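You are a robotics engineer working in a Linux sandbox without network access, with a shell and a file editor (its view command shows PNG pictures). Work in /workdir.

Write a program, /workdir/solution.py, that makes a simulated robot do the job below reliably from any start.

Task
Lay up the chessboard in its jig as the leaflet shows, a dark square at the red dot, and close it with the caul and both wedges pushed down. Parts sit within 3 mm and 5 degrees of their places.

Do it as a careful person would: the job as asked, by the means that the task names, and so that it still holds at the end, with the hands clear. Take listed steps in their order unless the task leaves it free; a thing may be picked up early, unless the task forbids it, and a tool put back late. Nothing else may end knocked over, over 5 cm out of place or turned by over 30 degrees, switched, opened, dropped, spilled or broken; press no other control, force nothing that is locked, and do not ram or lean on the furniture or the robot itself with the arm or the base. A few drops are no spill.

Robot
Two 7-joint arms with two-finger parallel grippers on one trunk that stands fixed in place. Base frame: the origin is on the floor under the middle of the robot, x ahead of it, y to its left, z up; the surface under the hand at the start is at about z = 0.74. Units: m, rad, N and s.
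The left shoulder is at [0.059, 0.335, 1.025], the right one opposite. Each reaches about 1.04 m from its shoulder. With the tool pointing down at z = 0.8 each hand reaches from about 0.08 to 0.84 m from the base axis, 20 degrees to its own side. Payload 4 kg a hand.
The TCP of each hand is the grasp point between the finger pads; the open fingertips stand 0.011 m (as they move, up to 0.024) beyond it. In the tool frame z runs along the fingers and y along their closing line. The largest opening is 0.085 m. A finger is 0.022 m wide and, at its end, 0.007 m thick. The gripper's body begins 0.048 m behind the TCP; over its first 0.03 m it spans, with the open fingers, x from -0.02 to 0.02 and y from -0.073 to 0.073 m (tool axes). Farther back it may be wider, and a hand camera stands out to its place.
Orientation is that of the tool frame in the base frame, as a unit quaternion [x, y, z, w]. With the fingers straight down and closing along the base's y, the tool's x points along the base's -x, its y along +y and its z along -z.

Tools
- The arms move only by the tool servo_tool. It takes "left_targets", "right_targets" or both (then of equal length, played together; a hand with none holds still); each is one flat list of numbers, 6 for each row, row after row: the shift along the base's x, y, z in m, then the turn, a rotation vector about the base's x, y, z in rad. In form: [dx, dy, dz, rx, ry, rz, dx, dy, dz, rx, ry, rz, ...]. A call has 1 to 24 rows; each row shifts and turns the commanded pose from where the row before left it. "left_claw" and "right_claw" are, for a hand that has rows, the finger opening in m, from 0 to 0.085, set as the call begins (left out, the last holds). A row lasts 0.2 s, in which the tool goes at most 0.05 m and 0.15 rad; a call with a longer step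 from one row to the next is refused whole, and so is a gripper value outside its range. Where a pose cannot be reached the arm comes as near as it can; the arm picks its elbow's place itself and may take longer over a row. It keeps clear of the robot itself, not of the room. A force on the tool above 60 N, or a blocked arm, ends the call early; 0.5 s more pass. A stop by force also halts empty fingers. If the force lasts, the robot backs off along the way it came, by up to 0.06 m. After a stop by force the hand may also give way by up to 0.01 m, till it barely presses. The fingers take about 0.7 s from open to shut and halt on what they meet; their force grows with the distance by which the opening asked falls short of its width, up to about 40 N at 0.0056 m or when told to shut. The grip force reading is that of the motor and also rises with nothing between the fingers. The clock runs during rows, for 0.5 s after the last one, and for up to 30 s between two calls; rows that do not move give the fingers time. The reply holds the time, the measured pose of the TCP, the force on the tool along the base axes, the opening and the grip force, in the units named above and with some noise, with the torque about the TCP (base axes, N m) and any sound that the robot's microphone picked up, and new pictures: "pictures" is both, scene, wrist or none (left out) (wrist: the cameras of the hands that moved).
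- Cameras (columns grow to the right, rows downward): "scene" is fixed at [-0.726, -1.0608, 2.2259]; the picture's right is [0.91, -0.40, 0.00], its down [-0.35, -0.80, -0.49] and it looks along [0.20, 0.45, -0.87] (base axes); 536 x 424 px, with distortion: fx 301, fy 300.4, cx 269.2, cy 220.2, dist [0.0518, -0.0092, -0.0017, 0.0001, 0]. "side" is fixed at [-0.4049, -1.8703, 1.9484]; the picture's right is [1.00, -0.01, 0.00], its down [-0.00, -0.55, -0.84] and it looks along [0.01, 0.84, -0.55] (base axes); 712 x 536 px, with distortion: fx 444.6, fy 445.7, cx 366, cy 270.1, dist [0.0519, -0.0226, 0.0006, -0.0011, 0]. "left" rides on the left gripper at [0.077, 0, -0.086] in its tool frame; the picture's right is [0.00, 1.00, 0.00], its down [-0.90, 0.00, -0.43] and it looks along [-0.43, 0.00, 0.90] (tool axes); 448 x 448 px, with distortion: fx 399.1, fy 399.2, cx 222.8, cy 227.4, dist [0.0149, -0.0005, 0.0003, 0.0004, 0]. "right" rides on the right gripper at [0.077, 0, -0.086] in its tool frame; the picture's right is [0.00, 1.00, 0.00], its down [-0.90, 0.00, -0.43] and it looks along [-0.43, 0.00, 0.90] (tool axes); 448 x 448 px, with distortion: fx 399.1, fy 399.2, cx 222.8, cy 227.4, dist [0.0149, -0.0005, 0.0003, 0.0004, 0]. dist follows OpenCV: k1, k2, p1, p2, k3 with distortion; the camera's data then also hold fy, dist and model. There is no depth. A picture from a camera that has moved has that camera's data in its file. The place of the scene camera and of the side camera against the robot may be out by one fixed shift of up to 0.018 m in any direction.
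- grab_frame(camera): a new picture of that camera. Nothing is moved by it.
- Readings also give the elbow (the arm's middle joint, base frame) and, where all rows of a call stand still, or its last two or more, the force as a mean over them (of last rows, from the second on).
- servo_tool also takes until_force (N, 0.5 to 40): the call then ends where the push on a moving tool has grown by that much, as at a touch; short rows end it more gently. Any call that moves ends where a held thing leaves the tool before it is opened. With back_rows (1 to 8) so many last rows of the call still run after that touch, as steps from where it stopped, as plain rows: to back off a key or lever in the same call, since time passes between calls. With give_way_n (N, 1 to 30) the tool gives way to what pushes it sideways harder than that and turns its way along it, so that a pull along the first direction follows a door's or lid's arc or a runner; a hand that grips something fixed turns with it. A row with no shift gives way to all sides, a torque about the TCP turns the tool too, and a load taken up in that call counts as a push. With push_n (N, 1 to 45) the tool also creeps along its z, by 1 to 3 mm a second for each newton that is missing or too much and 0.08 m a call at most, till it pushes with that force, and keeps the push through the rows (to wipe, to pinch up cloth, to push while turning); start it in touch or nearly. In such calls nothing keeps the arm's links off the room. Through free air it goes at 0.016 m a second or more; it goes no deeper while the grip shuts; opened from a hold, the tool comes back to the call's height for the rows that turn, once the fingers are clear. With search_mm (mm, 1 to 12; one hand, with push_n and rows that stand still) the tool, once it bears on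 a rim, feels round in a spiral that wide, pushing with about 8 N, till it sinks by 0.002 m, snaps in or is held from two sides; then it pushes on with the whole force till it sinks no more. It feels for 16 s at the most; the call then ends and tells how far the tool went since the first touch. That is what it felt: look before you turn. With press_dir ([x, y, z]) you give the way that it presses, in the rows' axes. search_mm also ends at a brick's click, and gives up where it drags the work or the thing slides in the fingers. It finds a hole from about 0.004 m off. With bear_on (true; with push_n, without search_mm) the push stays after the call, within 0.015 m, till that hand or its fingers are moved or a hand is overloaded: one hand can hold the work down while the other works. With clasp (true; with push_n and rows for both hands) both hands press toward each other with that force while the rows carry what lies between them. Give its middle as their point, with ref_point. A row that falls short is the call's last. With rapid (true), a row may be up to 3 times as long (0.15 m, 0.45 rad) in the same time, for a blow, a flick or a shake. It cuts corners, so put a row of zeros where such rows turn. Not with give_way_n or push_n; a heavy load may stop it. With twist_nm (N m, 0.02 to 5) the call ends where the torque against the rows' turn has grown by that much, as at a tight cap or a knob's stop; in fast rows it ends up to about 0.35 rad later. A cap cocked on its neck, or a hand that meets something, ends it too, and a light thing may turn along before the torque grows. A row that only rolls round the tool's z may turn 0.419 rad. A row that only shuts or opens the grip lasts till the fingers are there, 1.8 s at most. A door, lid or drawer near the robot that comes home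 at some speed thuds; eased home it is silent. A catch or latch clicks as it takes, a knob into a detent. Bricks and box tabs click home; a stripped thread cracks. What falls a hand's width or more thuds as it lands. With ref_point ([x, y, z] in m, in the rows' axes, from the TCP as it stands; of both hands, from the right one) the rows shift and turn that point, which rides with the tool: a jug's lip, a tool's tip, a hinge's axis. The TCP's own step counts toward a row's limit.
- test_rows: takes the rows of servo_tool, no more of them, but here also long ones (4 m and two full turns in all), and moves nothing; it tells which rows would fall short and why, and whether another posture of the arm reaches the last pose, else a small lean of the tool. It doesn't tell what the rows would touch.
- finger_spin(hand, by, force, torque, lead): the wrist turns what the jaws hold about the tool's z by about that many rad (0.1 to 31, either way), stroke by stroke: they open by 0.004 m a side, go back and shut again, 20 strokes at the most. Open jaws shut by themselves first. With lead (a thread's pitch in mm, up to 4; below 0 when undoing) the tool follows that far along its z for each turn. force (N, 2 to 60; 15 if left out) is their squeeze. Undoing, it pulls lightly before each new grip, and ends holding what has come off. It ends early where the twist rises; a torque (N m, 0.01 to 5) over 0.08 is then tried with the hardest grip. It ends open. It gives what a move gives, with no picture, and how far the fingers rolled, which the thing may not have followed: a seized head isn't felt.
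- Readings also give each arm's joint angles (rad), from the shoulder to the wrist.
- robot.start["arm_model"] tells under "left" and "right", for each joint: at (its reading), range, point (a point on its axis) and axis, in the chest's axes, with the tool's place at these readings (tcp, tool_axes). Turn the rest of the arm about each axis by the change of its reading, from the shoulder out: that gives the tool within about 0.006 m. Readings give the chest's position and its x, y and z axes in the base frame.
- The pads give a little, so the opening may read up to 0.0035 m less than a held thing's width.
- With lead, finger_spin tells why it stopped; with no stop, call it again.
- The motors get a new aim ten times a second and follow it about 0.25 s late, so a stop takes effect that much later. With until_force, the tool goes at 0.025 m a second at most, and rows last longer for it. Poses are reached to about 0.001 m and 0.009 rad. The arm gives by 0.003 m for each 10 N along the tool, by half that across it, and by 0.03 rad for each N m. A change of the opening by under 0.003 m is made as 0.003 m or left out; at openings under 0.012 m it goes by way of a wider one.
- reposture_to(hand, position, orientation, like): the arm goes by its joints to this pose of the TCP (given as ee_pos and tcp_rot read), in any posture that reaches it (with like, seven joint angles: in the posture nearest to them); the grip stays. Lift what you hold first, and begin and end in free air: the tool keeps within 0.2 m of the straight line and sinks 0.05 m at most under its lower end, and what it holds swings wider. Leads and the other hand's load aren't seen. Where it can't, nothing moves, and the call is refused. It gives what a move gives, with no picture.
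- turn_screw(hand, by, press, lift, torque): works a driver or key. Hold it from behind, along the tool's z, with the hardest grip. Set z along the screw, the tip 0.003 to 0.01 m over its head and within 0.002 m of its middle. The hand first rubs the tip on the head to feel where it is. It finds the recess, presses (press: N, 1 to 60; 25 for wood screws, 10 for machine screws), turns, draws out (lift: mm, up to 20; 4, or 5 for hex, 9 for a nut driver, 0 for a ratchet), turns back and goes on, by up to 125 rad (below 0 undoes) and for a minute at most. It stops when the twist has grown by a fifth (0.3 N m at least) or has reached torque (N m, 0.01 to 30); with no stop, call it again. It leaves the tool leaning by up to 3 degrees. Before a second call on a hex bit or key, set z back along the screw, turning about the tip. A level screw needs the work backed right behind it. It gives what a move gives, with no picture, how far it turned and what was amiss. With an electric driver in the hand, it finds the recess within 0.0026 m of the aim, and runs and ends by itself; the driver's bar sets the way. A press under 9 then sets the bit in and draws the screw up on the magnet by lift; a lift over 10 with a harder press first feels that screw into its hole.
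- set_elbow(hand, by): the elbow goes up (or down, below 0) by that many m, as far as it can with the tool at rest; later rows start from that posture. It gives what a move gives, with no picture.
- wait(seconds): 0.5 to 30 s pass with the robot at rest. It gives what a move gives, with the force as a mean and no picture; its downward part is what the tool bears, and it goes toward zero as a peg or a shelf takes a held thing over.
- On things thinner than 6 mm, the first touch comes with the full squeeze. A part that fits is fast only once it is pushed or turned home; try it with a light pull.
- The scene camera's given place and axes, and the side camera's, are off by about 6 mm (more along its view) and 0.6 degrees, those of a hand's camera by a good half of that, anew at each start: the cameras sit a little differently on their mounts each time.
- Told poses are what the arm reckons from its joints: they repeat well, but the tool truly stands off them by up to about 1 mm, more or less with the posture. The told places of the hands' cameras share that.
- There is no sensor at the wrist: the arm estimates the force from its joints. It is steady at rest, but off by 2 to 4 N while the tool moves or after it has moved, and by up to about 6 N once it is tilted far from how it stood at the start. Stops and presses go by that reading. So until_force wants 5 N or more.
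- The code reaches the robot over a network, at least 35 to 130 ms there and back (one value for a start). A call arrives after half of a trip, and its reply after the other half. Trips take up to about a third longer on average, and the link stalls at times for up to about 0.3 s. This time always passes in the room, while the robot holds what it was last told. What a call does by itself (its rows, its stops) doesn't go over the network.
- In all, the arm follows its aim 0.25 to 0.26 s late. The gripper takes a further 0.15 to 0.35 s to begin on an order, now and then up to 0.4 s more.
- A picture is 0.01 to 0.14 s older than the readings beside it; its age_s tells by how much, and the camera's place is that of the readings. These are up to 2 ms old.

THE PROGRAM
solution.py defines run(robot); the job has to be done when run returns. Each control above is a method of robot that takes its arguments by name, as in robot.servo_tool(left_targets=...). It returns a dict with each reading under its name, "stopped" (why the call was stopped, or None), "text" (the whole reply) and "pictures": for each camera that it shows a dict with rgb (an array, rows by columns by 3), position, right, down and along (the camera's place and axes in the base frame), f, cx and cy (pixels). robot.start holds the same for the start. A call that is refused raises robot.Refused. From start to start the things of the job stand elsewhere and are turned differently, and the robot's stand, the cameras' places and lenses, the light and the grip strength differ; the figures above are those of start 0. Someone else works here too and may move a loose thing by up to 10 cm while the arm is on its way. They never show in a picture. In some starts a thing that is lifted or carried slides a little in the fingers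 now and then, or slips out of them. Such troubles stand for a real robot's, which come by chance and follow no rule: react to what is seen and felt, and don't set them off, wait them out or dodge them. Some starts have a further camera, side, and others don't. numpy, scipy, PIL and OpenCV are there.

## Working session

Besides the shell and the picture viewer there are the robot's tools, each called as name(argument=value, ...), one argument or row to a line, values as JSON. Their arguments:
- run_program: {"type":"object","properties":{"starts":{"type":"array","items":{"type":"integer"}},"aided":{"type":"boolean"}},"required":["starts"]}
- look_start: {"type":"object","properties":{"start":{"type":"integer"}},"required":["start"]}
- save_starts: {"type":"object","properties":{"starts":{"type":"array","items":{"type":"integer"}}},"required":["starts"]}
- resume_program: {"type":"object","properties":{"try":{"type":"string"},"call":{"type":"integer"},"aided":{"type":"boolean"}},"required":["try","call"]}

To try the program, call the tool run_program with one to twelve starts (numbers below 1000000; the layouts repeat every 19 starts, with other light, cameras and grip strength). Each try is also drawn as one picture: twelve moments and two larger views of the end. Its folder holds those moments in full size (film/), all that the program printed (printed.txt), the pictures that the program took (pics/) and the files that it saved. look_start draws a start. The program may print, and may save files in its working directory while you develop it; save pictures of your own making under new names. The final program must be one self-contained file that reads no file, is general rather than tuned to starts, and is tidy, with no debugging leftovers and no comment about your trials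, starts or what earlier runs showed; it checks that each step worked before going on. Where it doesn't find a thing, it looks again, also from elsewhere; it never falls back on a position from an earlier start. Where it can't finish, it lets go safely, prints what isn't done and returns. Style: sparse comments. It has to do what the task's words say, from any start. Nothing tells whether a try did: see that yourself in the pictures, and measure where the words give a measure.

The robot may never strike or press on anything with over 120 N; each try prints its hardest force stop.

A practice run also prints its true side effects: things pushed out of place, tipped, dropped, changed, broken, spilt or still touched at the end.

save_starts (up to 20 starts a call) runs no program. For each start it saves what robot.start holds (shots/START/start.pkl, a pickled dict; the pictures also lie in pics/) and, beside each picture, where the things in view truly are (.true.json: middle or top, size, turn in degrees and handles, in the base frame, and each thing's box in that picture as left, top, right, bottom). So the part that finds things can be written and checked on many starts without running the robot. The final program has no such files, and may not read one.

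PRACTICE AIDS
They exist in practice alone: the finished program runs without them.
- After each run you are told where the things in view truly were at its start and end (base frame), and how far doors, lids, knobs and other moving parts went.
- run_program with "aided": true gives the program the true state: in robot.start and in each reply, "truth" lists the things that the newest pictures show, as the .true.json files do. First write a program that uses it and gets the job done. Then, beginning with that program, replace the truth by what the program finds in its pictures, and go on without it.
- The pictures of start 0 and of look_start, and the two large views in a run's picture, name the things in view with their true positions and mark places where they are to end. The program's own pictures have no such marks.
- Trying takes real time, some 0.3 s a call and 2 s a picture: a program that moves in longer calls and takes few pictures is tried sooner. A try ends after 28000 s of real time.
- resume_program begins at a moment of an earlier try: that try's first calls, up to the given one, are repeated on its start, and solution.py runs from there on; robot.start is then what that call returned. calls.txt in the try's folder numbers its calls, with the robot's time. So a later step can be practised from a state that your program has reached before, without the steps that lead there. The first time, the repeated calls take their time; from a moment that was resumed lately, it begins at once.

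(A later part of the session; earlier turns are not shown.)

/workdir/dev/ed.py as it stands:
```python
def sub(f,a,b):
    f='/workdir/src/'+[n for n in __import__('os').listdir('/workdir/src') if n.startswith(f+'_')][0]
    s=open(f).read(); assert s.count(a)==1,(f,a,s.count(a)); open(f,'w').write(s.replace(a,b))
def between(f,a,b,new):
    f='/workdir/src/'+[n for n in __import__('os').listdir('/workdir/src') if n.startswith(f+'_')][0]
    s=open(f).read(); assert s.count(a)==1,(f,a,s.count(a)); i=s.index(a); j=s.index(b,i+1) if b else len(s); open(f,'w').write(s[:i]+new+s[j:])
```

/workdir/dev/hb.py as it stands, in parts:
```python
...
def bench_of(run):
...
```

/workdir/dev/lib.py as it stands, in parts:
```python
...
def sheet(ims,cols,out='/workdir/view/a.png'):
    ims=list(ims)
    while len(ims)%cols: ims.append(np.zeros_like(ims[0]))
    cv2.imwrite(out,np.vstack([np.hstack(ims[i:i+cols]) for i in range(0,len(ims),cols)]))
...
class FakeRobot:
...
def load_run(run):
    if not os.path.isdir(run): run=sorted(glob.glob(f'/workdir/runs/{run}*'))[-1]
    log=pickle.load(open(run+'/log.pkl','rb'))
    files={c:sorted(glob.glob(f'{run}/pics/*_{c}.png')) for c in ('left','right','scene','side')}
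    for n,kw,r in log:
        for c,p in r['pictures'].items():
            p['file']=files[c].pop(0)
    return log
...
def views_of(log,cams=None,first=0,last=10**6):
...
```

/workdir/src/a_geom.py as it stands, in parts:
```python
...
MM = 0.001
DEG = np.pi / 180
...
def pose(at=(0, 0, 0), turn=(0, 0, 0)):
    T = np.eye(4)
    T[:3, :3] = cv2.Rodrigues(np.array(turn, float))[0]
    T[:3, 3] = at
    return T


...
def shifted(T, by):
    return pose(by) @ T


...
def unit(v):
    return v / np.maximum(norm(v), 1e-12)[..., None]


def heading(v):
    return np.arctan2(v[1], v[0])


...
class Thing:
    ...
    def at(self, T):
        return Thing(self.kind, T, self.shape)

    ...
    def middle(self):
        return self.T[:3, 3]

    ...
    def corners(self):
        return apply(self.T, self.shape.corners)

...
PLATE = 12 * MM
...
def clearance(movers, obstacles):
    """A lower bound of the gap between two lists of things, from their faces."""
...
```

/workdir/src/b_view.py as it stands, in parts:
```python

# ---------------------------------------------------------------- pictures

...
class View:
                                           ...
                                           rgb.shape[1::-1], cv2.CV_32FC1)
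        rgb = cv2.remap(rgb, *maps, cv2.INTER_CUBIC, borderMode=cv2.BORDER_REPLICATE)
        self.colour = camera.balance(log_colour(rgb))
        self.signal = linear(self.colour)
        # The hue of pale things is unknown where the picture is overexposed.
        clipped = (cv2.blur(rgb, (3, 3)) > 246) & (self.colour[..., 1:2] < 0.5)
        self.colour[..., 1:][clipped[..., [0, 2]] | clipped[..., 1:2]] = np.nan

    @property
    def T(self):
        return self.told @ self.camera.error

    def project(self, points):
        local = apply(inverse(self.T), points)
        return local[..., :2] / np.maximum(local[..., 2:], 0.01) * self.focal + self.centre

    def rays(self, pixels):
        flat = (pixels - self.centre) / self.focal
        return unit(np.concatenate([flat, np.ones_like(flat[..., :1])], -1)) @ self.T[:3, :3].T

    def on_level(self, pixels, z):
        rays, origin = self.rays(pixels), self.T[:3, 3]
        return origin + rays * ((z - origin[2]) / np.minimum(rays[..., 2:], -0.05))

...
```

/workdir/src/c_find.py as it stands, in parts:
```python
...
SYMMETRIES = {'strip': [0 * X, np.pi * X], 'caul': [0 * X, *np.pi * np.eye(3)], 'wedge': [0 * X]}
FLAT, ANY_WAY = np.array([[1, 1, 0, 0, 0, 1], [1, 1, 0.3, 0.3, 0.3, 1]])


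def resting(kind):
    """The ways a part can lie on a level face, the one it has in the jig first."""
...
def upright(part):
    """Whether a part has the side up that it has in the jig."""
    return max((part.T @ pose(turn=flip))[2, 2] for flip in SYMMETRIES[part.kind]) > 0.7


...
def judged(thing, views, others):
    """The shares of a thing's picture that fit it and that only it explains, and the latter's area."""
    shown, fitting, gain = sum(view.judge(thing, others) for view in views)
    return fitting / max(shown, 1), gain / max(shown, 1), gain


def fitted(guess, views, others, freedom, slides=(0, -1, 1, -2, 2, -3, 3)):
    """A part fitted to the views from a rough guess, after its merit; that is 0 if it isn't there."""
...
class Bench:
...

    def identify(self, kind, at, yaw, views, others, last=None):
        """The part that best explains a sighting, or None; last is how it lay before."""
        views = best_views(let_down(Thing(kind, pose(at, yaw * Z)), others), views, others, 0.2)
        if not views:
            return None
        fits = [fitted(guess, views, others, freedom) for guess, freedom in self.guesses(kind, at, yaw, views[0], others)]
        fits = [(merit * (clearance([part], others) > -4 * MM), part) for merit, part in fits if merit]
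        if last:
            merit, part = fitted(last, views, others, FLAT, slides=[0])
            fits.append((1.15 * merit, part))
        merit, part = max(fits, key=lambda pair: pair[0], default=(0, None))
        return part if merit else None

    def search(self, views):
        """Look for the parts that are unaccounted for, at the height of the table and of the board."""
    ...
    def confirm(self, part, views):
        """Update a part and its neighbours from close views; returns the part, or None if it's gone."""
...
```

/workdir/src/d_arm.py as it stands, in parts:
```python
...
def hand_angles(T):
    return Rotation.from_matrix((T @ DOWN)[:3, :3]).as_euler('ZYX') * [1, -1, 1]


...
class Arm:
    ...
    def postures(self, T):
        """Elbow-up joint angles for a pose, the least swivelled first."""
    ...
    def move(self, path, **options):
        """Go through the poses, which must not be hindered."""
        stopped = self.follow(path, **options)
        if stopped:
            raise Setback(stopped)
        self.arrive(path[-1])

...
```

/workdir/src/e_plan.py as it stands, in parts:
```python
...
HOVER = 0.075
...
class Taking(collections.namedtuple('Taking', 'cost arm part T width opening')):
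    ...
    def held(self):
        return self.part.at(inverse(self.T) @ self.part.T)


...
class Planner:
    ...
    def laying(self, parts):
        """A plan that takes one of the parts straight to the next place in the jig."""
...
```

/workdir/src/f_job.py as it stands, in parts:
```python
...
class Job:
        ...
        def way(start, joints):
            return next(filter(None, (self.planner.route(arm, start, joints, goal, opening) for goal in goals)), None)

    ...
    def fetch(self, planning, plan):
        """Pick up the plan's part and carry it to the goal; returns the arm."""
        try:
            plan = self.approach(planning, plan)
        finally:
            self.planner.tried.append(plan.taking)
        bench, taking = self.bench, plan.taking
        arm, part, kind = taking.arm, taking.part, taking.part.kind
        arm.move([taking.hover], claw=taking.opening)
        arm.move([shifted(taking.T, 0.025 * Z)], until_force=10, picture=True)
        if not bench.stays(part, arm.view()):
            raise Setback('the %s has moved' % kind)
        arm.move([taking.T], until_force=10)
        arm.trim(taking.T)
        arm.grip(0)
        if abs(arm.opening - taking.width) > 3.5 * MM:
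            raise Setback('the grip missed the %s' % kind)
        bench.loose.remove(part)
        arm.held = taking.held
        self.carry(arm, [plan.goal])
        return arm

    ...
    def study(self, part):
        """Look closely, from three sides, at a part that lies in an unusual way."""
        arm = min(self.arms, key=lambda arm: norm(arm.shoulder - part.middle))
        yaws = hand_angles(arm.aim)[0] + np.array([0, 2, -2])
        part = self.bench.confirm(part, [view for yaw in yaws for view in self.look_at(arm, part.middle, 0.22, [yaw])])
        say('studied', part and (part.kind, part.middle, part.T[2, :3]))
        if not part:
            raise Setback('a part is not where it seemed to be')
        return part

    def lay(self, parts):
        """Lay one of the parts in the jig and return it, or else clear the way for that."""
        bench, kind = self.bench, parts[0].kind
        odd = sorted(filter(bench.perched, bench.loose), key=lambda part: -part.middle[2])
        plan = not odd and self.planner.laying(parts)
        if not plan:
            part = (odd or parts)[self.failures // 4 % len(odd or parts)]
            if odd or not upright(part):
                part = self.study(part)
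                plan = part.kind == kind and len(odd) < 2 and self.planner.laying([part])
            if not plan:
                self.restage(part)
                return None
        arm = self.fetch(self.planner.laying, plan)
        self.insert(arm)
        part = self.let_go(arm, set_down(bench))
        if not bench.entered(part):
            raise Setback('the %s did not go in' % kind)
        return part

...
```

run_program(
  starts=[9,1,14],
  aided=true,
)

```text
start 9: the program ran to its end; ended at 2030 s after 726 calls; force stops 0; side effects: none; picture: runs/033_start9/film.png
truly, at the start (base frame, m): checkered strip middle [0.632, 0.095, 0.749], turned -86.0 degrees; checkered strip middle [0.631, 0.152, 0.749], turned 96.0 degrees; checkered strip middle [0.608, 0.221, 0.749], turned 80.0 degrees; checkered strip middle [0.647, 0.314, 0.749], turned -88.0 degrees; checkered strip middle [0.7, -0.281, 0.749], turned 91.0 degrees; checkered strip middle [0.617, -0.332, 0.749], turned 94.0 degrees; checkered strip middle [0.45, -0.436, 0.749], turned 63.0 degrees; checkered strip middle [0.874, -0.46, 0.749], turned 21.0 degrees; red caul middle [0.72, 0.39, 0.755], turned 82.0 degrees; cherry wedge middle [0.545, -0.598, 0.761], turned 1.0 degrees; cherry wedge middle [0.663, -0.541, 0.761], turned 79.0 degrees
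truly, at the end (base frame, m): checkered strip middle [0.655, -0.094, 0.761], turned 90.0 degrees; checkered strip middle [0.654, -0.07, 0.761], turned -90.0 degrees; checkered strip middle [0.655, -0.142, 0.761], turned 90.0 degrees; checkered strip middle [0.654, -0.046, 0.761], turned 90.0 degrees; checkered strip middle [0.654, -0.022, 0.761], turned -90.0 degrees; checkered strip middle [0.656, 0.002, 0.761], turned 90.0 degrees; checkered strip middle [0.655, 0.026, 0.761], turned -90.0 degrees; checkered strip middle [0.655, -0.118, 0.761], turned -90.0 degrees; red caul middle [0.654, -0.162, 0.767], turned 90.0 degrees; cherry wedge middle [0.706, -0.181, 0.773], turned -90.0 degrees; cherry wedge middle [0.602, -0.181, 0.773], turned -90.0 degrees; pointed oak bar middle [0.595, 0.499, 0.749], turned 1.0 degrees; pointed oak bar middle [0.595, 0.546, 0.749], turned 5.0 degrees; pointed oak bar middle [0.595, 0.593, 0.749], turned -2.0 degrees; pointed oak bar middle [0.595, 0.64, 0.749], turned 5.0 degrees; pointed oak bar middle [0.71, 0.499, 0.749], turned 3.0 degrees
 part is not where it seemed to be.
[369] SETBACK a part is not where it seemed to be
Setback with 7 of 11 parts laid: a part is not where it seemed to be.
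[377] DRAG strip [0.6116 0.0711 0.749 ] [0.0213 0.0212 0.    ] left [90.  0.  0.]
[377] SETBACK the strip has moved
Setback with 7 of 11 parts laid: the strip has moved.
[397] DRAG strip [0.6115 0.0742 0.749 ] [-0.0001  0.03    0.    ] left [180.   0.   0.]
[401] SETBACK the strip is not where it was left
Setback with 7 of 11 parts laid: the strip is not where it was left.
[407] DRAG strip [0.6102 0.0756 0.749 ] [0.0212 0.0212 0.    ] left [180.   0.   0.]
[411] SETBACK the strip is not where it was left
Setback with 7 of 11 parts laid: the strip is not where it was left.
[417] DRAG strip [0.6122 0.0758 0.749 ] [0.0212 0.0212 0.    ] left [90.  0.  0.]
[417] SETBACK the strip has moved
Setback with 7 of 11 parts laid: the strip has moved.
[437] DRAG strip [0.6122 0.0744 0.749 ] [0.   0.03 0.  ] left [180.   0.   0.]
[441] SETBACK the strip is not where it was left
Setback with 7 of 11 parts laid: the strip is not where it was left.
[450] STAGING strip [0.6121 0.0835 0.752 ] 0 False [0.45  0.    0.825]
[504] SETBACK the caul has moved
Setback with 8 of 11 parts laid: the caul has moved.
[513] SETBACK the caul has moved
Setback with 8 of 11 parts laid: the caul has moved.
[546] SETBACK the wedge has moved
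Setback with 9 of 11 parts laid: the wedge has moved.
[555] SETBACK the wedge has moved
Setback with 9 of 11 parts laid: the wedge has moved.
[570] SETBACK stopped in row 6 (right hand): the held thing left the tool; the commanded p
Setback with 9 of 11 parts laid: stopped in row 6 (right hand): the held thing left the tool; the commanded pose is now the measured one.
[620] STAGING wedge [ 0.6914 -0.4887  0.7466] 1 False [ 0.57   -0.2966  0.8063]
[623] SETBACK the wedge has moved
Setback with 10 of 11 parts laid: the wedge has moved.
[633] STAGING wedge [ 0.6912 -0.4888  0.7466] 1 False [ 0.57   -0.2966  0.8063]
[636] SETBACK the wedge has moved
Setback with 10 of 11 parts laid: the wedge has moved.
[646] STAGING wedge [ 0.6914 -0.4888  0.7466] 1 False [ 0.57   -0.2966  0.8063]
[655] SETBACK stopped in row 10 (right hand): the held thing left the tool; the commanded 
Setback with 10 of 11 parts laid: stopped in row 10 (right hand): the held thing left the tool; the commanded pose is now the measured one.
[676] STAGING wedge [ 0.5913 -0.3319  0.7466] 0 False [ 0.48   -0.2829  0.8178]
cpu 401 s, calls 727

start 1: the program ran to its end; ended at 962 s after 424 calls; force stops 0; side effects: none; picture: runs/033_start1/film.png
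truly, at the start (base frame, m): checkered strip middle [0.572, 0.094, 0.749], turned 78.0 degrees; checkered strip middle [0.786, 0.148, 0.749], turned -84.0 degrees; checkered strip middle [0.588, 0.257, 0.749], turned 69.0 degrees; checkered strip middle [0.718, 0.405, 0.749], turned 96.0 degrees; checkered strip middle [0.651, -0.29, 0.749], turned 92.0 degrees; checkered strip middle [0.435, -0.179, 0.749], turned -173.0 degrees; checkered strip middle [0.619, -0.376, 0.749], turned -95.0 degrees; checkered strip middle [0.54, -0.447, 0.749], turned -95.0 degrees; red caul middle [0.426, 0.217, 0.755], turned 168.0 degrees; cherry wedge middle [0.521, -0.534, 0.761], turned -60.0 degrees; cherry wedge middle [0.844, -0.467, 0.761], turned -69.0 degrees
truly, at the end (base frame, m): checkered strip middle [0.605, -0.142, 0.761], turned 90.0 degrees; checkered strip middle [0.604, -0.118, 0.761], turned -90.0 degrees; checkered strip middle [0.605, -0.094, 0.761], turned 90.0 degrees; checkered strip middle [0.604, -0.07, 0.761], turned -90.0 degrees; checkered strip middle [0.605, 0.002, 0.761], turned 90.0 degrees; checkered strip middle [0.605, -0.046, 0.761], turned 90.0 degrees; checkered strip middle [0.605, -0.022, 0.761], turned -90.0 degrees; checkered strip middle [0.606, 0.026, 0.761], turned -90.0 degrees; red caul middle [0.604, -0.162, 0.767], turned 90.0 degrees; cherry wedge middle [0.657, -0.181, 0.773], turned -90.0 degrees; cherry wedge middle [0.552, -0.181, 0.773], turned -90.0 degrees; pointed oak bar middle [0.545, 0.499, 0.749], turned 1.0 degrees; pointed oak bar middle [0.545, 0.546, 0.749], turned 5.0 degrees; pointed oak bar middle [0.545, 0.593, 0.749], turned -2.0 degrees; pointed oak bar middle [0.66, 0.499, 0.749], turned 3.0 degrees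; pointed oak bar middle [0.545, 0.64, 0.749], turned 5.0 degrees
[25] SETBACK the strip has moved
Setback with 0 of 11 parts laid: the strip has moved.
[223] SETBACK the strip has moved
Setback with 7 of 11 parts laid: the strip has moved.
[232] SETBACK the strip has moved
Setback with 7 of 11 parts laid: the strip has moved.
[271] SETBACK the caul has moved
Setback with 8 of 11 parts laid: the caul has moved.
[280] SETBACK the caul has moved
Setback with 8 of 11 parts laid: the caul has moved.
[312] SETBACK the wedge has moved
Setback with 9 of 11 parts laid: the wedge has moved.
[321] SETBACK the wedge has moved
Setback with 9 of 11 parts laid: the wedge has moved.
[354] STAGING wedge [ 0.8454 -0.4679  0.761 ] 0 True [ 0.5009 -0.3     0.8305]
[360] SETBACK the wedge has moved
Setback with 10 of 11 parts laid: the wedge has moved.
[366] STAGING wedge [ 0.8439 -0.468   0.761 ] 0 True [ 0.5009 -0.3     0.8305]
[369] SETBACK the wedge has moved
Setback with 10 of 11 parts laid: the wedge has moved.
[375] STAGING wedge [ 0.8438 -0.4683  0.761 ] 0 True [ 0.4968 -0.3     0.8284]
cpu 96 s, calls 425

start 14: the program ran to its end; ended at 939 s after 417 calls; force stops 0; side effects: none; picture: runs/033_start14/film.png
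truly, at the start (base frame, m): checkered strip middle [0.607, 0.267, 0.749], turned -83.0 degrees; checkered strip middle [0.423, 0.168, 0.749], turned -25.0 degrees; checkered strip middle [0.624, 0.365, 0.749], turned -96.0 degrees; checkered strip middle [0.612, 0.428, 0.749], turned -85.0 degrees; checkered strip middle [0.399, -0.16, 0.749], turned 147.0 degrees; checkered strip middle [0.575, -0.157, 0.749], turned -99.0 degrees; checkered strip middle [0.686, -0.437, 0.749], turned -119.0 degrees; checkered strip middle [0.711, -0.246, 0.749], turned -85.0 degrees; red caul middle [0.59, 0.522, 0.755], turned -122.0 degrees; cherry wedge middle [0.464, -0.284, 0.761], turned 28.0 degrees; cherry wedge middle [0.715, -0.328, 0.761], turned -123.0 degrees; pointed oak bar middle [0.545, 0.649, 0.749], turned 1.0 degrees
truly, at the end (base frame, m): checkered strip middle [0.605, 0.176, 0.761], turned -90.0 degrees; checkered strip middle [0.606, 0.104, 0.761], turned 90.0 degrees; checkered strip middle [0.605, 0.152, 0.761], turned 90.0 degrees; checkered strip middle [0.605, 0.128, 0.761], turned -90.0 degrees; checkered strip middle [0.605, 0.08, 0.761], turned -90.0 degrees; checkered strip middle [0.605, 0.056, 0.761], turned 90.0 degrees; checkered strip middle [0.606, 0.008, 0.761], turned 90.0 degrees; checkered strip middle [0.605, 0.032, 0.761], turned -90.0 degrees; red caul middle [0.604, -0.013, 0.767], turned -90.0 degrees; cherry wedge middle [0.553, -0.031, 0.773], turned -90.0 degrees; cherry wedge middle [0.657, -0.031, 0.773], turned -90.0 degrees; pointed oak bar middle [0.545, 0.649, 0.749], turned 1.0 degrees; pointed oak bar middle [0.545, 0.696, 0.749], turned 5.0 degrees; pointed oak bar middle [0.66, 0.649, 0.749], turned 3.0 degrees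; pointed oak bar middle [0.545, 0.743, 0.749], turned -2.0 degrees
[26] SETBACK the strip has moved
Setback with 0 of 11 parts laid: the strip has moved.
[35] SETBACK the strip has moved
Setback with 0 of 11 parts laid: the strip has moved.
[228] SETBACK the strip has moved
Setback with 7 of 11 parts laid: the strip has moved.
[237] SETBACK the strip has moved
Setback with 7 of 11 parts laid: the strip has moved.
[276] SETBACK the caul has moved
Setback with 8 of 11 parts laid: the caul has moved.
[285] SETBACK the caul has moved
Setback with 8 of 11 parts laid: the caul has moved.
[319] SETBACK the wedge has moved
Setback with 9 of 11 parts laid: the wedge has moved.
[328] SETBACK the wedge has moved
Setback with 9 of 11 parts laid: the wedge has moved.
[366] SETBACK the wedge has moved
Setback with 10 of 11 parts laid: the wedge has moved.
[375] SETBACK the wedge has moved
Setback with 10 of 11 parts laid: the wedge has moved.
cpu 84 s, calls 418
```

```bash
cd /workdir && grep -n -E "SETBACK|stock|studied|DRAG|STAGING|stays|lies" runs/033_start9/said.txt | awk -F'[][]' '$2>=25 && $2<=455' | grep -v "lies\|stays" | cut -d: -f2- | cut -c1-175; python - <<'E'
exec(open('/workdir/dev/hb.py').read())
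log=load_run('033_start9')
last=None
for i in range(280,455):
    for t in log[i][2].get('truth',[]):
        if 'strip' in t['name'] and t['centre'][1]>.04 and t['centre'][1]<.2:
            s=(t['centre'],t['yaw'],t.get('tilt'))
            if s!=last: print(i,s); last=s
E
```

```text
[25] SETBACK the strip has moved
[31] stock 0 [('s', [648, 315, 749]), ('s', [700, -279, 749]), ('s', [874, -458, 749]), ('s', [633, 95, 749]), ('s', [451, -435, 749]), ('s', [609, 222, 749]), ('s', [632, 153
[34] SETBACK the strip has moved
[40] stock 0 [('s', [648, 315, 749]), ('s', [700, -279, 749]), ('s', [874, -458, 749]), ('s', [633, 95, 749]), ('s', [451, -435, 749]), ('s', [609, 222, 749]), ('s', [632, 153
[184] SETBACK stopped in row 13 (left hand): the held thing left the tool; the commanded pose is now the measured one
[189] stock 5 [('s', [874, -458, 749]), ('s', [633, 95, 749]), ('c', [721, 392, 755]), ('w', [663, -539, 761]), ('w', [545, -597, 761]), ('s', [606, 75, 766])]
[192] studied None
[192] SETBACK a part is not where it seemed to be
[224] stock 5 [('s', [874, -458, 749]), ('s', [633, 95, 749]), ('c', [721, 392, 755]), ('w', [663, -539, 761]), ('w', [545, -597, 761])]
[264] stock 5 [('s', [633, 102, 749]), ('s', [874, -458, 749]), ('c', [721, 391, 755]), ('w', [663, -539, 761]), ('w', [545, -597, 761])]
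[267] SETBACK the strip is not as it was
[272] stock 5 [('s', [874, -458, 749]), ('c', [721, 391, 755]), ('w', [663, -539, 761]), ('w', [545, -597, 761]), ('s', [633, 102, 749]), ('s', [613, 73, 757])]
[276] studied None
[276] SETBACK a part is not where it seemed to be
[281] stock 5 [('s', [874, -458, 749]), ('c', [721, 391, 755]), ('w', [663, -539, 761]), ('w', [545, -597, 761]), ('s', [633, 102, 749]), ('s', [611, 73, 752])]
[282] DRAG strip [0.6331 0.1025 0.749 ] [-0.0503  0.0487  0.    ] left [90.  0.  0.]
[318] DRAG strip [ 0.8745 -0.4582  0.749 ] [-0.1124 -0.0421  0.    ] right [-0. 22.  0.]
[358] studied None
[358] SETBACK a part is not where it seemed to be
[363] stock 7 [('c', [721, 391, 755]), ('w', [663, -539, 761]), ('w', [545, -597, 761]), ('s', [611, 72, 752])]
[369] studied None
[369] SETBACK a part is not where it seemed to be
[376] stock 7 [('c', [721, 391, 755]), ('w', [663, -539, 761]), ('w', [545, -597, 761]), ('s', [612, 71, 749])]
[377] DRAG strip [0.6116 0.0711 0.749 ] [0.0213 0.0212 0.    ] left [90.  0.  0.]
[377] SETBACK the strip has moved
[397] DRAG strip [0.6115 0.0742 0.749 ] [-0.0001  0.03    0.    ] left [180.   0.   0.]
[401] SETBACK the strip is not where it was left
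[406] stock 7 [('c', [722, 391, 755]), ('w', [663, -539, 761]), ('w', [545, -597, 761]), ('s', [610, 76, 749])]
[407] DRAG strip [0.6102 0.0756 0.749 ] [0.0212 0.0212 0.    ] left [180.   0.   0.]
[411] SETBACK the strip is not where it was left
[416] stock 7 [('c', [722, 391, 755]), ('w', [663, -539, 761]), ('w', [545, -597, 761]), ('s', [612, 76, 749])]
[417] DRAG strip [0.6122 0.0758 0.749 ] [0.0212 0.0212 0.    ] left [90.  0.  0.]
[417] SETBACK the strip has moved
[437] DRAG strip [0.6122 0.0744 0.749 ] [0.   0.03 0.  ] left [180.   0.   0.]
[441] SETBACK the strip is not where it was left
[446] stock 7 [('c', [721, 391, 755]), ('w', [663, -539, 761]), ('w', [545, -597, 761]), ('s', [612, 83, 752])]
[450] studied ('strip', array([0.6121, 0.0835, 0.752 ]), array([-0., -1., -0.]))
[450] STAGING strip [0.6121 0.0835 0.752 ] 0 False [0.45  0.    0.825]
280 ([0.632, 0.101, 0.749], -89.0, 0)
280 ([0.61, 0.072, 0.754], 90.0, 38)
281 ([0.632, 0.101, 0.749], -89.0, 0)
281 ([0.61, 0.072, 0.754], 90.0, 38)
282 ([0.632, 0.101, 0.749], -89.0, 0)
282 ([0.61, 0.072, 0.754], 90.0, 38)
283 ([0.632, 0.101, 0.749], -89.0, 0)
283 ([0.61, 0.072, 0.754], 90.0, 38)
284 ([0.582, 0.147, 0.749], -90.0, 0)
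284 ([0.61, 0.072, 0.754], 90.0, 38)
285 ([0.581, 0.148, 0.749], -90.0, 0)
285 ([0.61, 0.072, 0.754], 90.0, 38)
286 ([0.581, 0.148, 0.749], -90.0, 0)
286 ([0.61, 0.072, 0.754], 90.0, 38)
287 ([0.581, 0.148, 0.749], -90.0, 0)
287 ([0.61, 0.072, 0.754], 90.0, 38)
288 ([0.581, 0.148, 0.749], -90.0, 0)
288 ([0.61, 0.072, 0.754], 90.0, 38)
289 ([0.581, 0.148, 0.749], -90.0, 0)
289 ([0.61, 0.072, 0.754], 90.0, 38)
290 ([0.581, 0.148, 0.749], -90.0, 0)
290 ([0.61, 0.072, 0.754], 90.0, 38)
291 ([0.581, 0.148, 0.749], -90.0, 0)
291 ([0.61, 0.072, 0.754], 90.0, 38)
292 ([0.581, 0.148, 0.749], -90.0, 0)
292 ([0.61, 0.072, 0.754], 90.0, 38)
293 ([0.581, 0.148, 0.749], -90.0, 0)
293 ([0.61, 0.072, 0.754], 90.0, 38)
294 ([0.581, 0.148, 0.749], -90.0, 0)
294 ([0.61, 0.072, 0.754], 90.0, 38)
398 ([0.611, 0.072, 0.754], 90.0, 38)
409 ([0.611, 0.072, 0.754], 90.0, 37)
439 ([0.611, 0.082, 0.752], 91.0, 90)
```

```bash
cd /workdir && python - <<'E'
exec(open('/workdir/dev/hb.py').read())
log=load_run('033_start9'); T=[]
for i in (189,190,191,192,356,357,358,363,377,397):
    for h,p in log[i][2]['pictures'].items():
        im=cv2.resize(cv2.imread(p['file']),(360,360)); cv2.putText(im,f'{i}{h}',(5,20),0,.6,(0,255,255),2); T.append(im)
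sheet(T,5)
E
```

```text
(no output)
```

View /workdir/view/a.png

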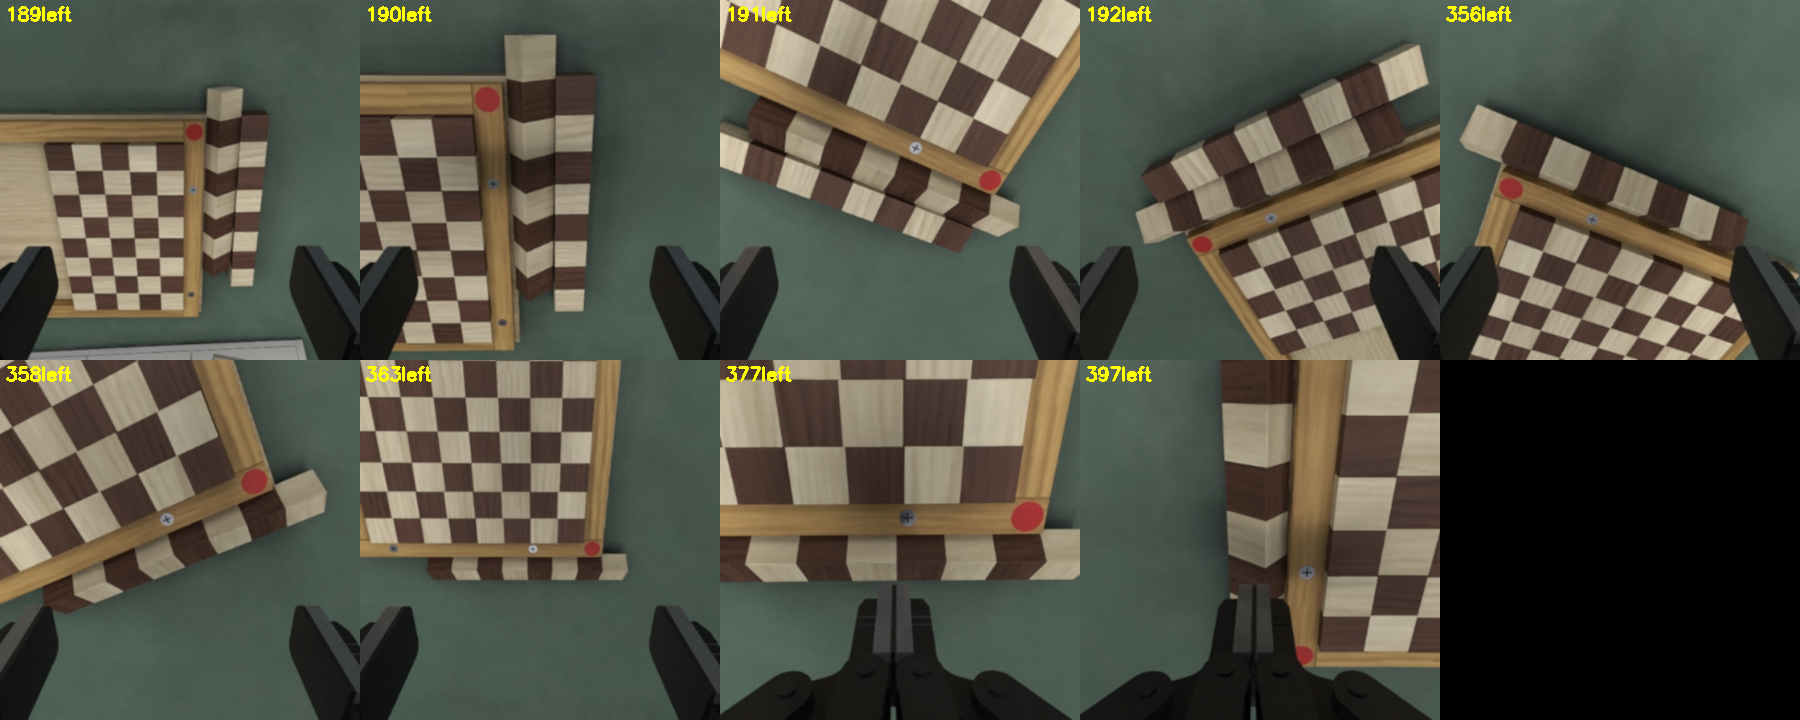

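```bash
cd /workdir && cp -r src dev/src_before_lean && python - <<'E'
exec(open('dev/ed.py').read())
sub('c',"""FLAT, ANY_WAY = np.array([[1, 1, 0, 0, 0, 1], [1, 1, 0.3, 0.3, 0.3, 1]])
""","""FLAT, ANY_WAY, LEANING = np.array([[1, 1, 0, 0, 0, 1], [1, 1, 0.3, 0.3, 0.3, 1], [1, 1, 0.5, 1, 1, 1]])
""")
sub('c',"""    def identify(self, kind, at, yaw, views, others, last=None):
""","""    def leanings(self, kind, at, yaw, views, others):
        \"\"\"The likeliest poses of a part that stands on an edge, on the table or in the jig, and leans on something.\"\"\"
        pixel, guesses = views[0].project(at), []
        turns, tips = (np.arange(8) * np.pi / 4, (X, -X, Y, -Y)) if kind == 'wedge' else ([0], (X, -X))
        for rest, turn, tip, floor in itertools.product(resting(kind), turns, tips, (0, PLATE)):
            guess = Thing(kind, pose(turn=(yaw + turn) * Z) @ pose(turn=0.6 * tip) @ rest)
            guess.T[:3, 3] = views[0].on_level(pixel, self.level + floor + guess.middle[2] - guess.corners[..., 2].min())
            if -8 * MM < clearance([guess], [thing for thing in others if thing is not self.table]) < 4 * MM:
                guesses.append(guess)
        return sorted(guesses, key=lambda guess: -judged(guess, views, others)[2])[:16]

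    def identify(self, kind, at, yaw, views, others, last=None):
""")
E
grep -n "def identify" -A14 src/c_find.py
```

```text
218:    def identify(self, kind, at, yaw, views, others, last=None):
219-        """The part that best explains a sighting, or None; last is how it lay before."""
220-        views = best_views(let_down(Thing(kind, pose(at, yaw * Z)), others), views, others, 0.2)
221-        if not views:
222-            return None
223-        fits = [fitted(guess, views, others, freedom) for guess, freedom in self.guesses(kind, at, yaw, views[0], others)]
224-        fits = [(merit * (clearance([part], others) > -4 * MM), part) for merit, part in fits if merit]
225-        if last:
226-            merit, part = fitted(last, views, others, FLAT, slides=[0])
227-            fits.append((1.15 * merit, part))
228-        merit, part = max(fits, key=lambda pair: pair[0], default=(0, None))
229-        return part if merit else None
230-
231-    def search(self, views):
232-        """Look for the parts that are unaccounted for, at the height of the table and of the board."""
```

```bash
cd /workdir && python - <<'E'
exec(open('dev/ed.py').read())
sub('c',"""        fits = [fitted(guess, views, others, freedom) for guess, freedom in self.guesses(kind, at, yaw, views[0], others)]
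        fits = [(merit * (clearance([part], others) > -4 * MM), part) for merit, part in fits if merit]
""","""        fits = [fitted(guess, views, others, freedom) for guess, freedom in self.guesses(kind, at, yaw, views[0], others)]
        leaning = [fitted(guess, views, others, LEANING) for guess in self.leanings(kind, at, yaw, views, others)]
        fits += [(0.9 * merit, part) for merit, part in leaning]
        fits = [(merit, part) for merit, part in fits if merit and clearance([part], others) > -4 * MM]
""")
sub('e',"""    @property
    def hover(self):
        return shifted(self.T, HOVER * Z)
""","""    def above(self, distance):
        \"\"\"The tool drawn up from the grasp, in the plane of its fingers.\"\"\"
        across = self.T[:3, 1]
        return shifted(self.T, distance * unit(Z - across[2] * across))

    @property
    def hover(self):
        return self.above(HOVER)
""")
sub('f',"arm.move([shifted(taking.T, 0.025 * Z)], until_force=10, picture=True)","arm.move([taking.above(0.025)], until_force=10, picture=True)")
sub('f',"""            part = (odd or parts)[self.failures // 4 % len(odd or parts)]
            if odd or not upright(part):
                part = self.study(part)
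                plan = part.kind == kind and len(odd) < 2 and self.planner.laying([part])
""","""            part = self.study((odd or parts)[self.failures // 4 % len(odd or parts)])
            plan = part.kind == kind and len(odd) < 2 and self.planner.laying([part])
""")
sub('f','"""Look closely, from three sides, at a part that lies in an unusual way."""','"""Look closely at a part from three sides."""')
E
cat > dev/t33.py <<'E'
exec(open('/workdir/dev/hb.py').read())
b,cams,log=bench_of('033_start9')
V=lambda i: list(views_of(log,cams,i,i)[0].values())
rd=lambda p: p and (p.kind[0],(p.middle*1000).round(1).tolist(),round(heading(p.T[:3,0])/DEG),round(np.degrees(np.arccos(abs(p.T[2,2])))))
def vs(i,j):
    return list(views_of(log,cams,i,j)[0].values())
for done,extra,glance,study in ((5,[Thing('strip',pose((.632,.101,.749),np.pi*Z))],(189,189),(190,192)),(7,[],(363,363),(364,369)),(7,[],(370,376),(356,358))):
  for flip in (0,1):
    b.done=done; b.loose=[e.at(e.T@pose(turn=flip*np.pi*Z)) for e in extra]
    if flip and not extra: continue
    b.loose+=[Thing('caul',pose((.72,.39,.755))),Thing('wedge',pose((.66,-.54,.761))),Thing('wedge',pose((.54,-.6,.761)))]+[Thing('strip',pose((.87,-.46,.749)))]*(done==5)
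    t=time.time(); b.search(vs(*glance)); p=b.loose[-1]; print(rd(p),round(time.time()-t,1))
    t=time.time(); p=b.confirm(p,vs(*study)); print('  studied',rd(p),round(time.time()-t,1))
    if p:
        arms=[Arm(FakeRobot(log[0][2]),h) for h in ('left','right')]; P=Planner(b,arms)
        for a in arms: a.aim=a.T=a.park; a.joints=next(a.postures(a.park))
        plan=P.laying([p]); print('  plan',plan and (plan.taking.arm.name,(hand_angles(plan.taking.T)/DEG).round(),plan.taking.opening,(plan.taking.held.middle*1000).round(1)))
E
python dev/t33.py
```

```text
('s', [870.0, -460.0, 749.0], 0, 0) 11.7
  studied None 16.2
('s', [611.2, 74.1, 753.6], -180, 36) 1.9
  studied ('s', [611.0, 74.4, 753.6], -180, 36) 3.3
  plan None
('s', [611.4, 72.5, 753.8], -180, 36) 2.3
  studied ('s', [611.4, 73.2, 753.8], 180, 36) 2.6
  plan None
('s', [611.2, 72.9, 753.9], 180, 37) 2.0
  studied ('s', [611.2, 72.9, 753.9], 180, 37) 1.3
  plan None
```

```bash
cd /workdir; ls; ls dev; ls runs | tail -30; wc -l src/*.py; cat dev/build.py
```

```text
dev
pics
runs
shots
solution.py
src
start0
view
b979829.pkl
base.py
build.py
clutter.pkl
cols.py
colstat.py
cs2.py
ed.py
ends.py
expo.py
final_v1.py
final_v2.py
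final_v3.py
fitjig.py
fitjig2.py
fix.pkl
hb.py
layouts.py
lib.py
margins.py
mc.py
mont.py
moves.py
ok.py
pics.py
said.sh
slides.py
slips.py
src_before_lean
t10.py
t11.py
t12.py
t13.py
t2.py
t20.py
t21.py
t22.py
t23.py
t24.py
t25.py
t3.py
t30.py
t31.py
t32.py
t33.py
t4.py
t5.py
t6.py
t7.py
t8.py
t9.py
t_sight.py
tail.py
tile.py
tr.py
tri.py
un.py
x_cal.py
x_drag.py
x_drop.py
x_light.py
x_resume.py
x_roll.py
x_stuck.py
x_survey.py
028_start9
029_start134563
029_start148579
029_start202918
029_start314623
029_start318067
029_start470535
029_start481710
029_start591661
029_start684669
029_start72178
029_start722253
029_start815704
030_start29725
030_start385444
030_start613542
030_start691530
030_start692257
030_start739047
030_start815006
030_start826546
030_start878417
030_start889974
030_start978531
030_start979829
031_start979829
032_start979829
033_start1
033_start14
033_start9
  208 src/a_geom.py
  202 src/b_view.py
  343 src/c_find.py
  201 src/d_arm.py
  251 src/e_plan.py
  399 src/f_job.py
 1604 total
import sys, glob, re
# build.py final | dev [extra.py]
mode=sys.argv[1]
text='\n'.join(open(f).read() for f in sorted(glob.glob('/workdir/src/*.py')))
text=re.sub(r'\n{4,}','\n\n\n',text)
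if mode=='final':
    text=''.join(l for l in text.splitlines(True) if not l.strip().startswith('say('))
else:
    for f in sys.argv[2:]: text+='\n\n'+open(f).read()
    text+=open('/workdir/dev/tail.py').read()
open('/workdir/solution.py','w').write(text)
compile(text,'solution.py','exec'); print(len(text.splitlines()),'lines')
```

```bash
cd /workdir; cat dev/x_drop.py; echo ------; cat dev/x_stuck.py; echo -----; cat dev/ok.py; echo ----; diff -r dev/src_before_lean src
```

```text
# dev only: let parts fall on purpose to exercise the recovery
_follow = Arm.follow
DROP = {'left': {'strip': 2, 'caul': 1, 'wedge': 2}, 'p': {'strip': 0.2, 'caul': 0.75, 'wedge': 0.45}}
def follow(self, path, step=0.041, turn=0.14, **options):
    rng = DROP.setdefault('rng', np.random.default_rng(int(abs(self.robot.start['left_ee_pos'][0]) * 1e4) + SEED))
    kind = self.held and self.held.kind
    if kind and DROP['left'][kind] and rng.random() < DROP['p'][kind] * (1 if len(path) > 3 else 0.08):
        DROP['left'][kind] -= 1
        rows = [row for A, B in zip([self.aim, *path], path) for row in rows_between(A, B, step, turn)]
        k = max(int(len(rows) * rng.uniform(0.1, 1.0) ** 0.6) - 2, 1)
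        self.servo(rows[:k], until_force=10) if len(path) <= 3 else self.servo(rows[:k])
        self.servo(rows[k:][:3 * (len(path) > 3)] + [np.zeros(6)] * 2, claw=self.opening + 0.01)
        self.servo([np.zeros(6)] * 2)
        self.servo(rows_between(self.T, shifted(self.T, 0.03 * Z), 0.02))
        self.grip(0)
        self.aim = self.T
        return 'DROPPED ' + kind
    return _follow(self, path, step, turn, **options)
Arm.follow = follow
SEED = 0
------
# dev only: at some steps the first approach always raises a false alarm
_stays = Bench.stays
BAD = {}
def stays(self, part, view):
    if self.done in (0, 7, 8, 9, 10) and SPY.start['left_ee_pos'][0] != SKIP[0]:
        first = BAD.setdefault(self.done, (view.camera, view.tool))
        if first[0] is view.camera and norm((first[1] - view.tool)[:3, 3]) < 0.02 and norm(turn_between(first[1], view.tool)) < 5 * DEG:
            return False
    return _stays(self, part, view)
Bench.stays = stays
SKIP = [None]
-----
import sys,glob,pickle,re,numpy as np
# verdict from the last truth in an aided log
for run in sorted(glob.glob('/workdir/runs/%s*'%sys.argv[1])):
    log=pickle.load(open(run+'/log.pkl','rb')); T=[t for t in log[-1][2].get('truth',[])]
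    S=sorted([t for t in T if t['name']=='checkered strip'],key=lambda t:-t['centre'][1]); C=[t for t in T if t['name']=='red caul']; W=sorted([t for t in T if t['name']=='cherry wedge'],key=lambda t:t['centre'][0])
    if (len(S),len(C),len(W))!=(8,1,2): print(run[14:],'count',len(S),len(C),len(W)); continue
    x=round((S[0]['centre'][0]-.005)/.05)*.05+.005; f=round((S[0]['centre'][1]+.012-.038)/.05)*.05+.038
    want=[(x,f-.012-.024*k,.761) for k in range(8)]+[(x,f-.2,.767),(x-.052,f-.2193,.773),(x+.052,f-.2193,.773)]
    e=np.array([t['centre'] for t in S+C+W])-want
    yaw=[(t['yaw']+180*(t.get('tilt',0)>170 and 'strip' in t['name'])-w+180)%360-180 for t,w in zip(S+W,[-90,90]*4+[-90,-90])]+[abs(C[0]['yaw'])-90]
    said=open(run+'/said.txt').read()
    print(run[14:],'max mm',(np.abs(e).max(0)*1000).round(1),'yaw',max(map(abs,yaw)),'tilt',max(t.get('tilt',0) for t in S+C+W),'setbacks',said.count('SETBACK'),'OK' if np.linalg.norm(e,axis=1).max()<.003 and max(map(abs,yaw))<5 else 'BAD')
----
diff -r dev/src_before_lean/c_find.py src/c_find.py
8c8
< FLAT, ANY_WAY = np.array([[1, 1, 0, 0, 0, 1], [1, 1, 0.3, 0.3, 0.3, 1]])
---
> FLAT, ANY_WAY, LEANING = np.array([[1, 1, 0, 0, 0, 1], [1, 1, 0.3, 0.3, 0.3, 1], [1, 1, 0.5, 1, 1, 1]])
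206a207,217
>     def leanings(self, kind, at, yaw, views, others):
>         """The likeliest poses of a part that stands on an edge, on the table or in the jig, and leans on something."""
>         pixel, guesses = views[0].project(at), []
>         turns, tips = (np.arange(8) * np.pi / 4, (X, -X, Y, -Y)) if kind == 'wedge' else ([0], (X, -X))
>         for rest, turn, tip, floor in itertools.product(resting(kind), turns, tips, (0, PLATE)):
>             guess = Thing(kind, pose(turn=(yaw + turn) * Z) @ pose(turn=0.6 * tip) @ rest)
>             guess.T[:3, 3] = views[0].on_level(pixel, self.level + floor + guess.middle[2] - guess.corners[..., 2].min())
>             if -8 * MM < clearance([guess], [thing for thing in others if thing is not self.table]) < 4 * MM:
>                 guesses.append(guess)
>         return sorted(guesses, key=lambda guess: -judged(guess, views, others)[2])[:16]
> 
213c224,226
<         fits = [(merit * (clearance([part], others) > -4 * MM), part) for merit, part in fits if merit]
---
>         leaning = [fitted(guess, views, others, LEANING) for guess in self.leanings(kind, at, yaw, views, others)]
>         fits += [(0.9 * merit, part) for merit, part in leaning]
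>         fits = [(merit, part) for merit, part in fits if merit and clearance([part], others) > -4 * MM]
diff -r dev/src_before_lean/e_plan.py src/e_plan.py
20a21,25
>     def above(self, distance):
>         """The tool drawn up from the grasp, in the plane of its fingers."""
>         across = self.T[:3, 1]
>         return shifted(self.T, distance * unit(Z - across[2] * across))
> 
23c28
<         return shifted(self.T, HOVER * Z)
---
>         return self.above(HOVER)
diff -r dev/src_before_lean/f_job.py src/f_job.py
127c127
<         arm.move([shifted(taking.T, 0.025 * Z)], until_force=10, picture=True)
---
>         arm.move([taking.above(0.025)], until_force=10, picture=True)
279c279
<         """Look closely, from three sides, at a part that lies in an unusual way."""
---
>         """Look closely at a part from three sides."""
294,297c294,295
<             part = (odd or parts)[self.failures // 4 % len(odd or parts)]
<             if odd or not upright(part):
<                 part = self.study(part)
<                 plan = part.kind == kind and len(odd) < 2 and self.planner.laying([part])
---
>             part = self.study((odd or parts)[self.failures // 4 % len(odd or parts)])
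>             plan = part.kind == kind and len(odd) < 2 and self.planner.laying([part])
```

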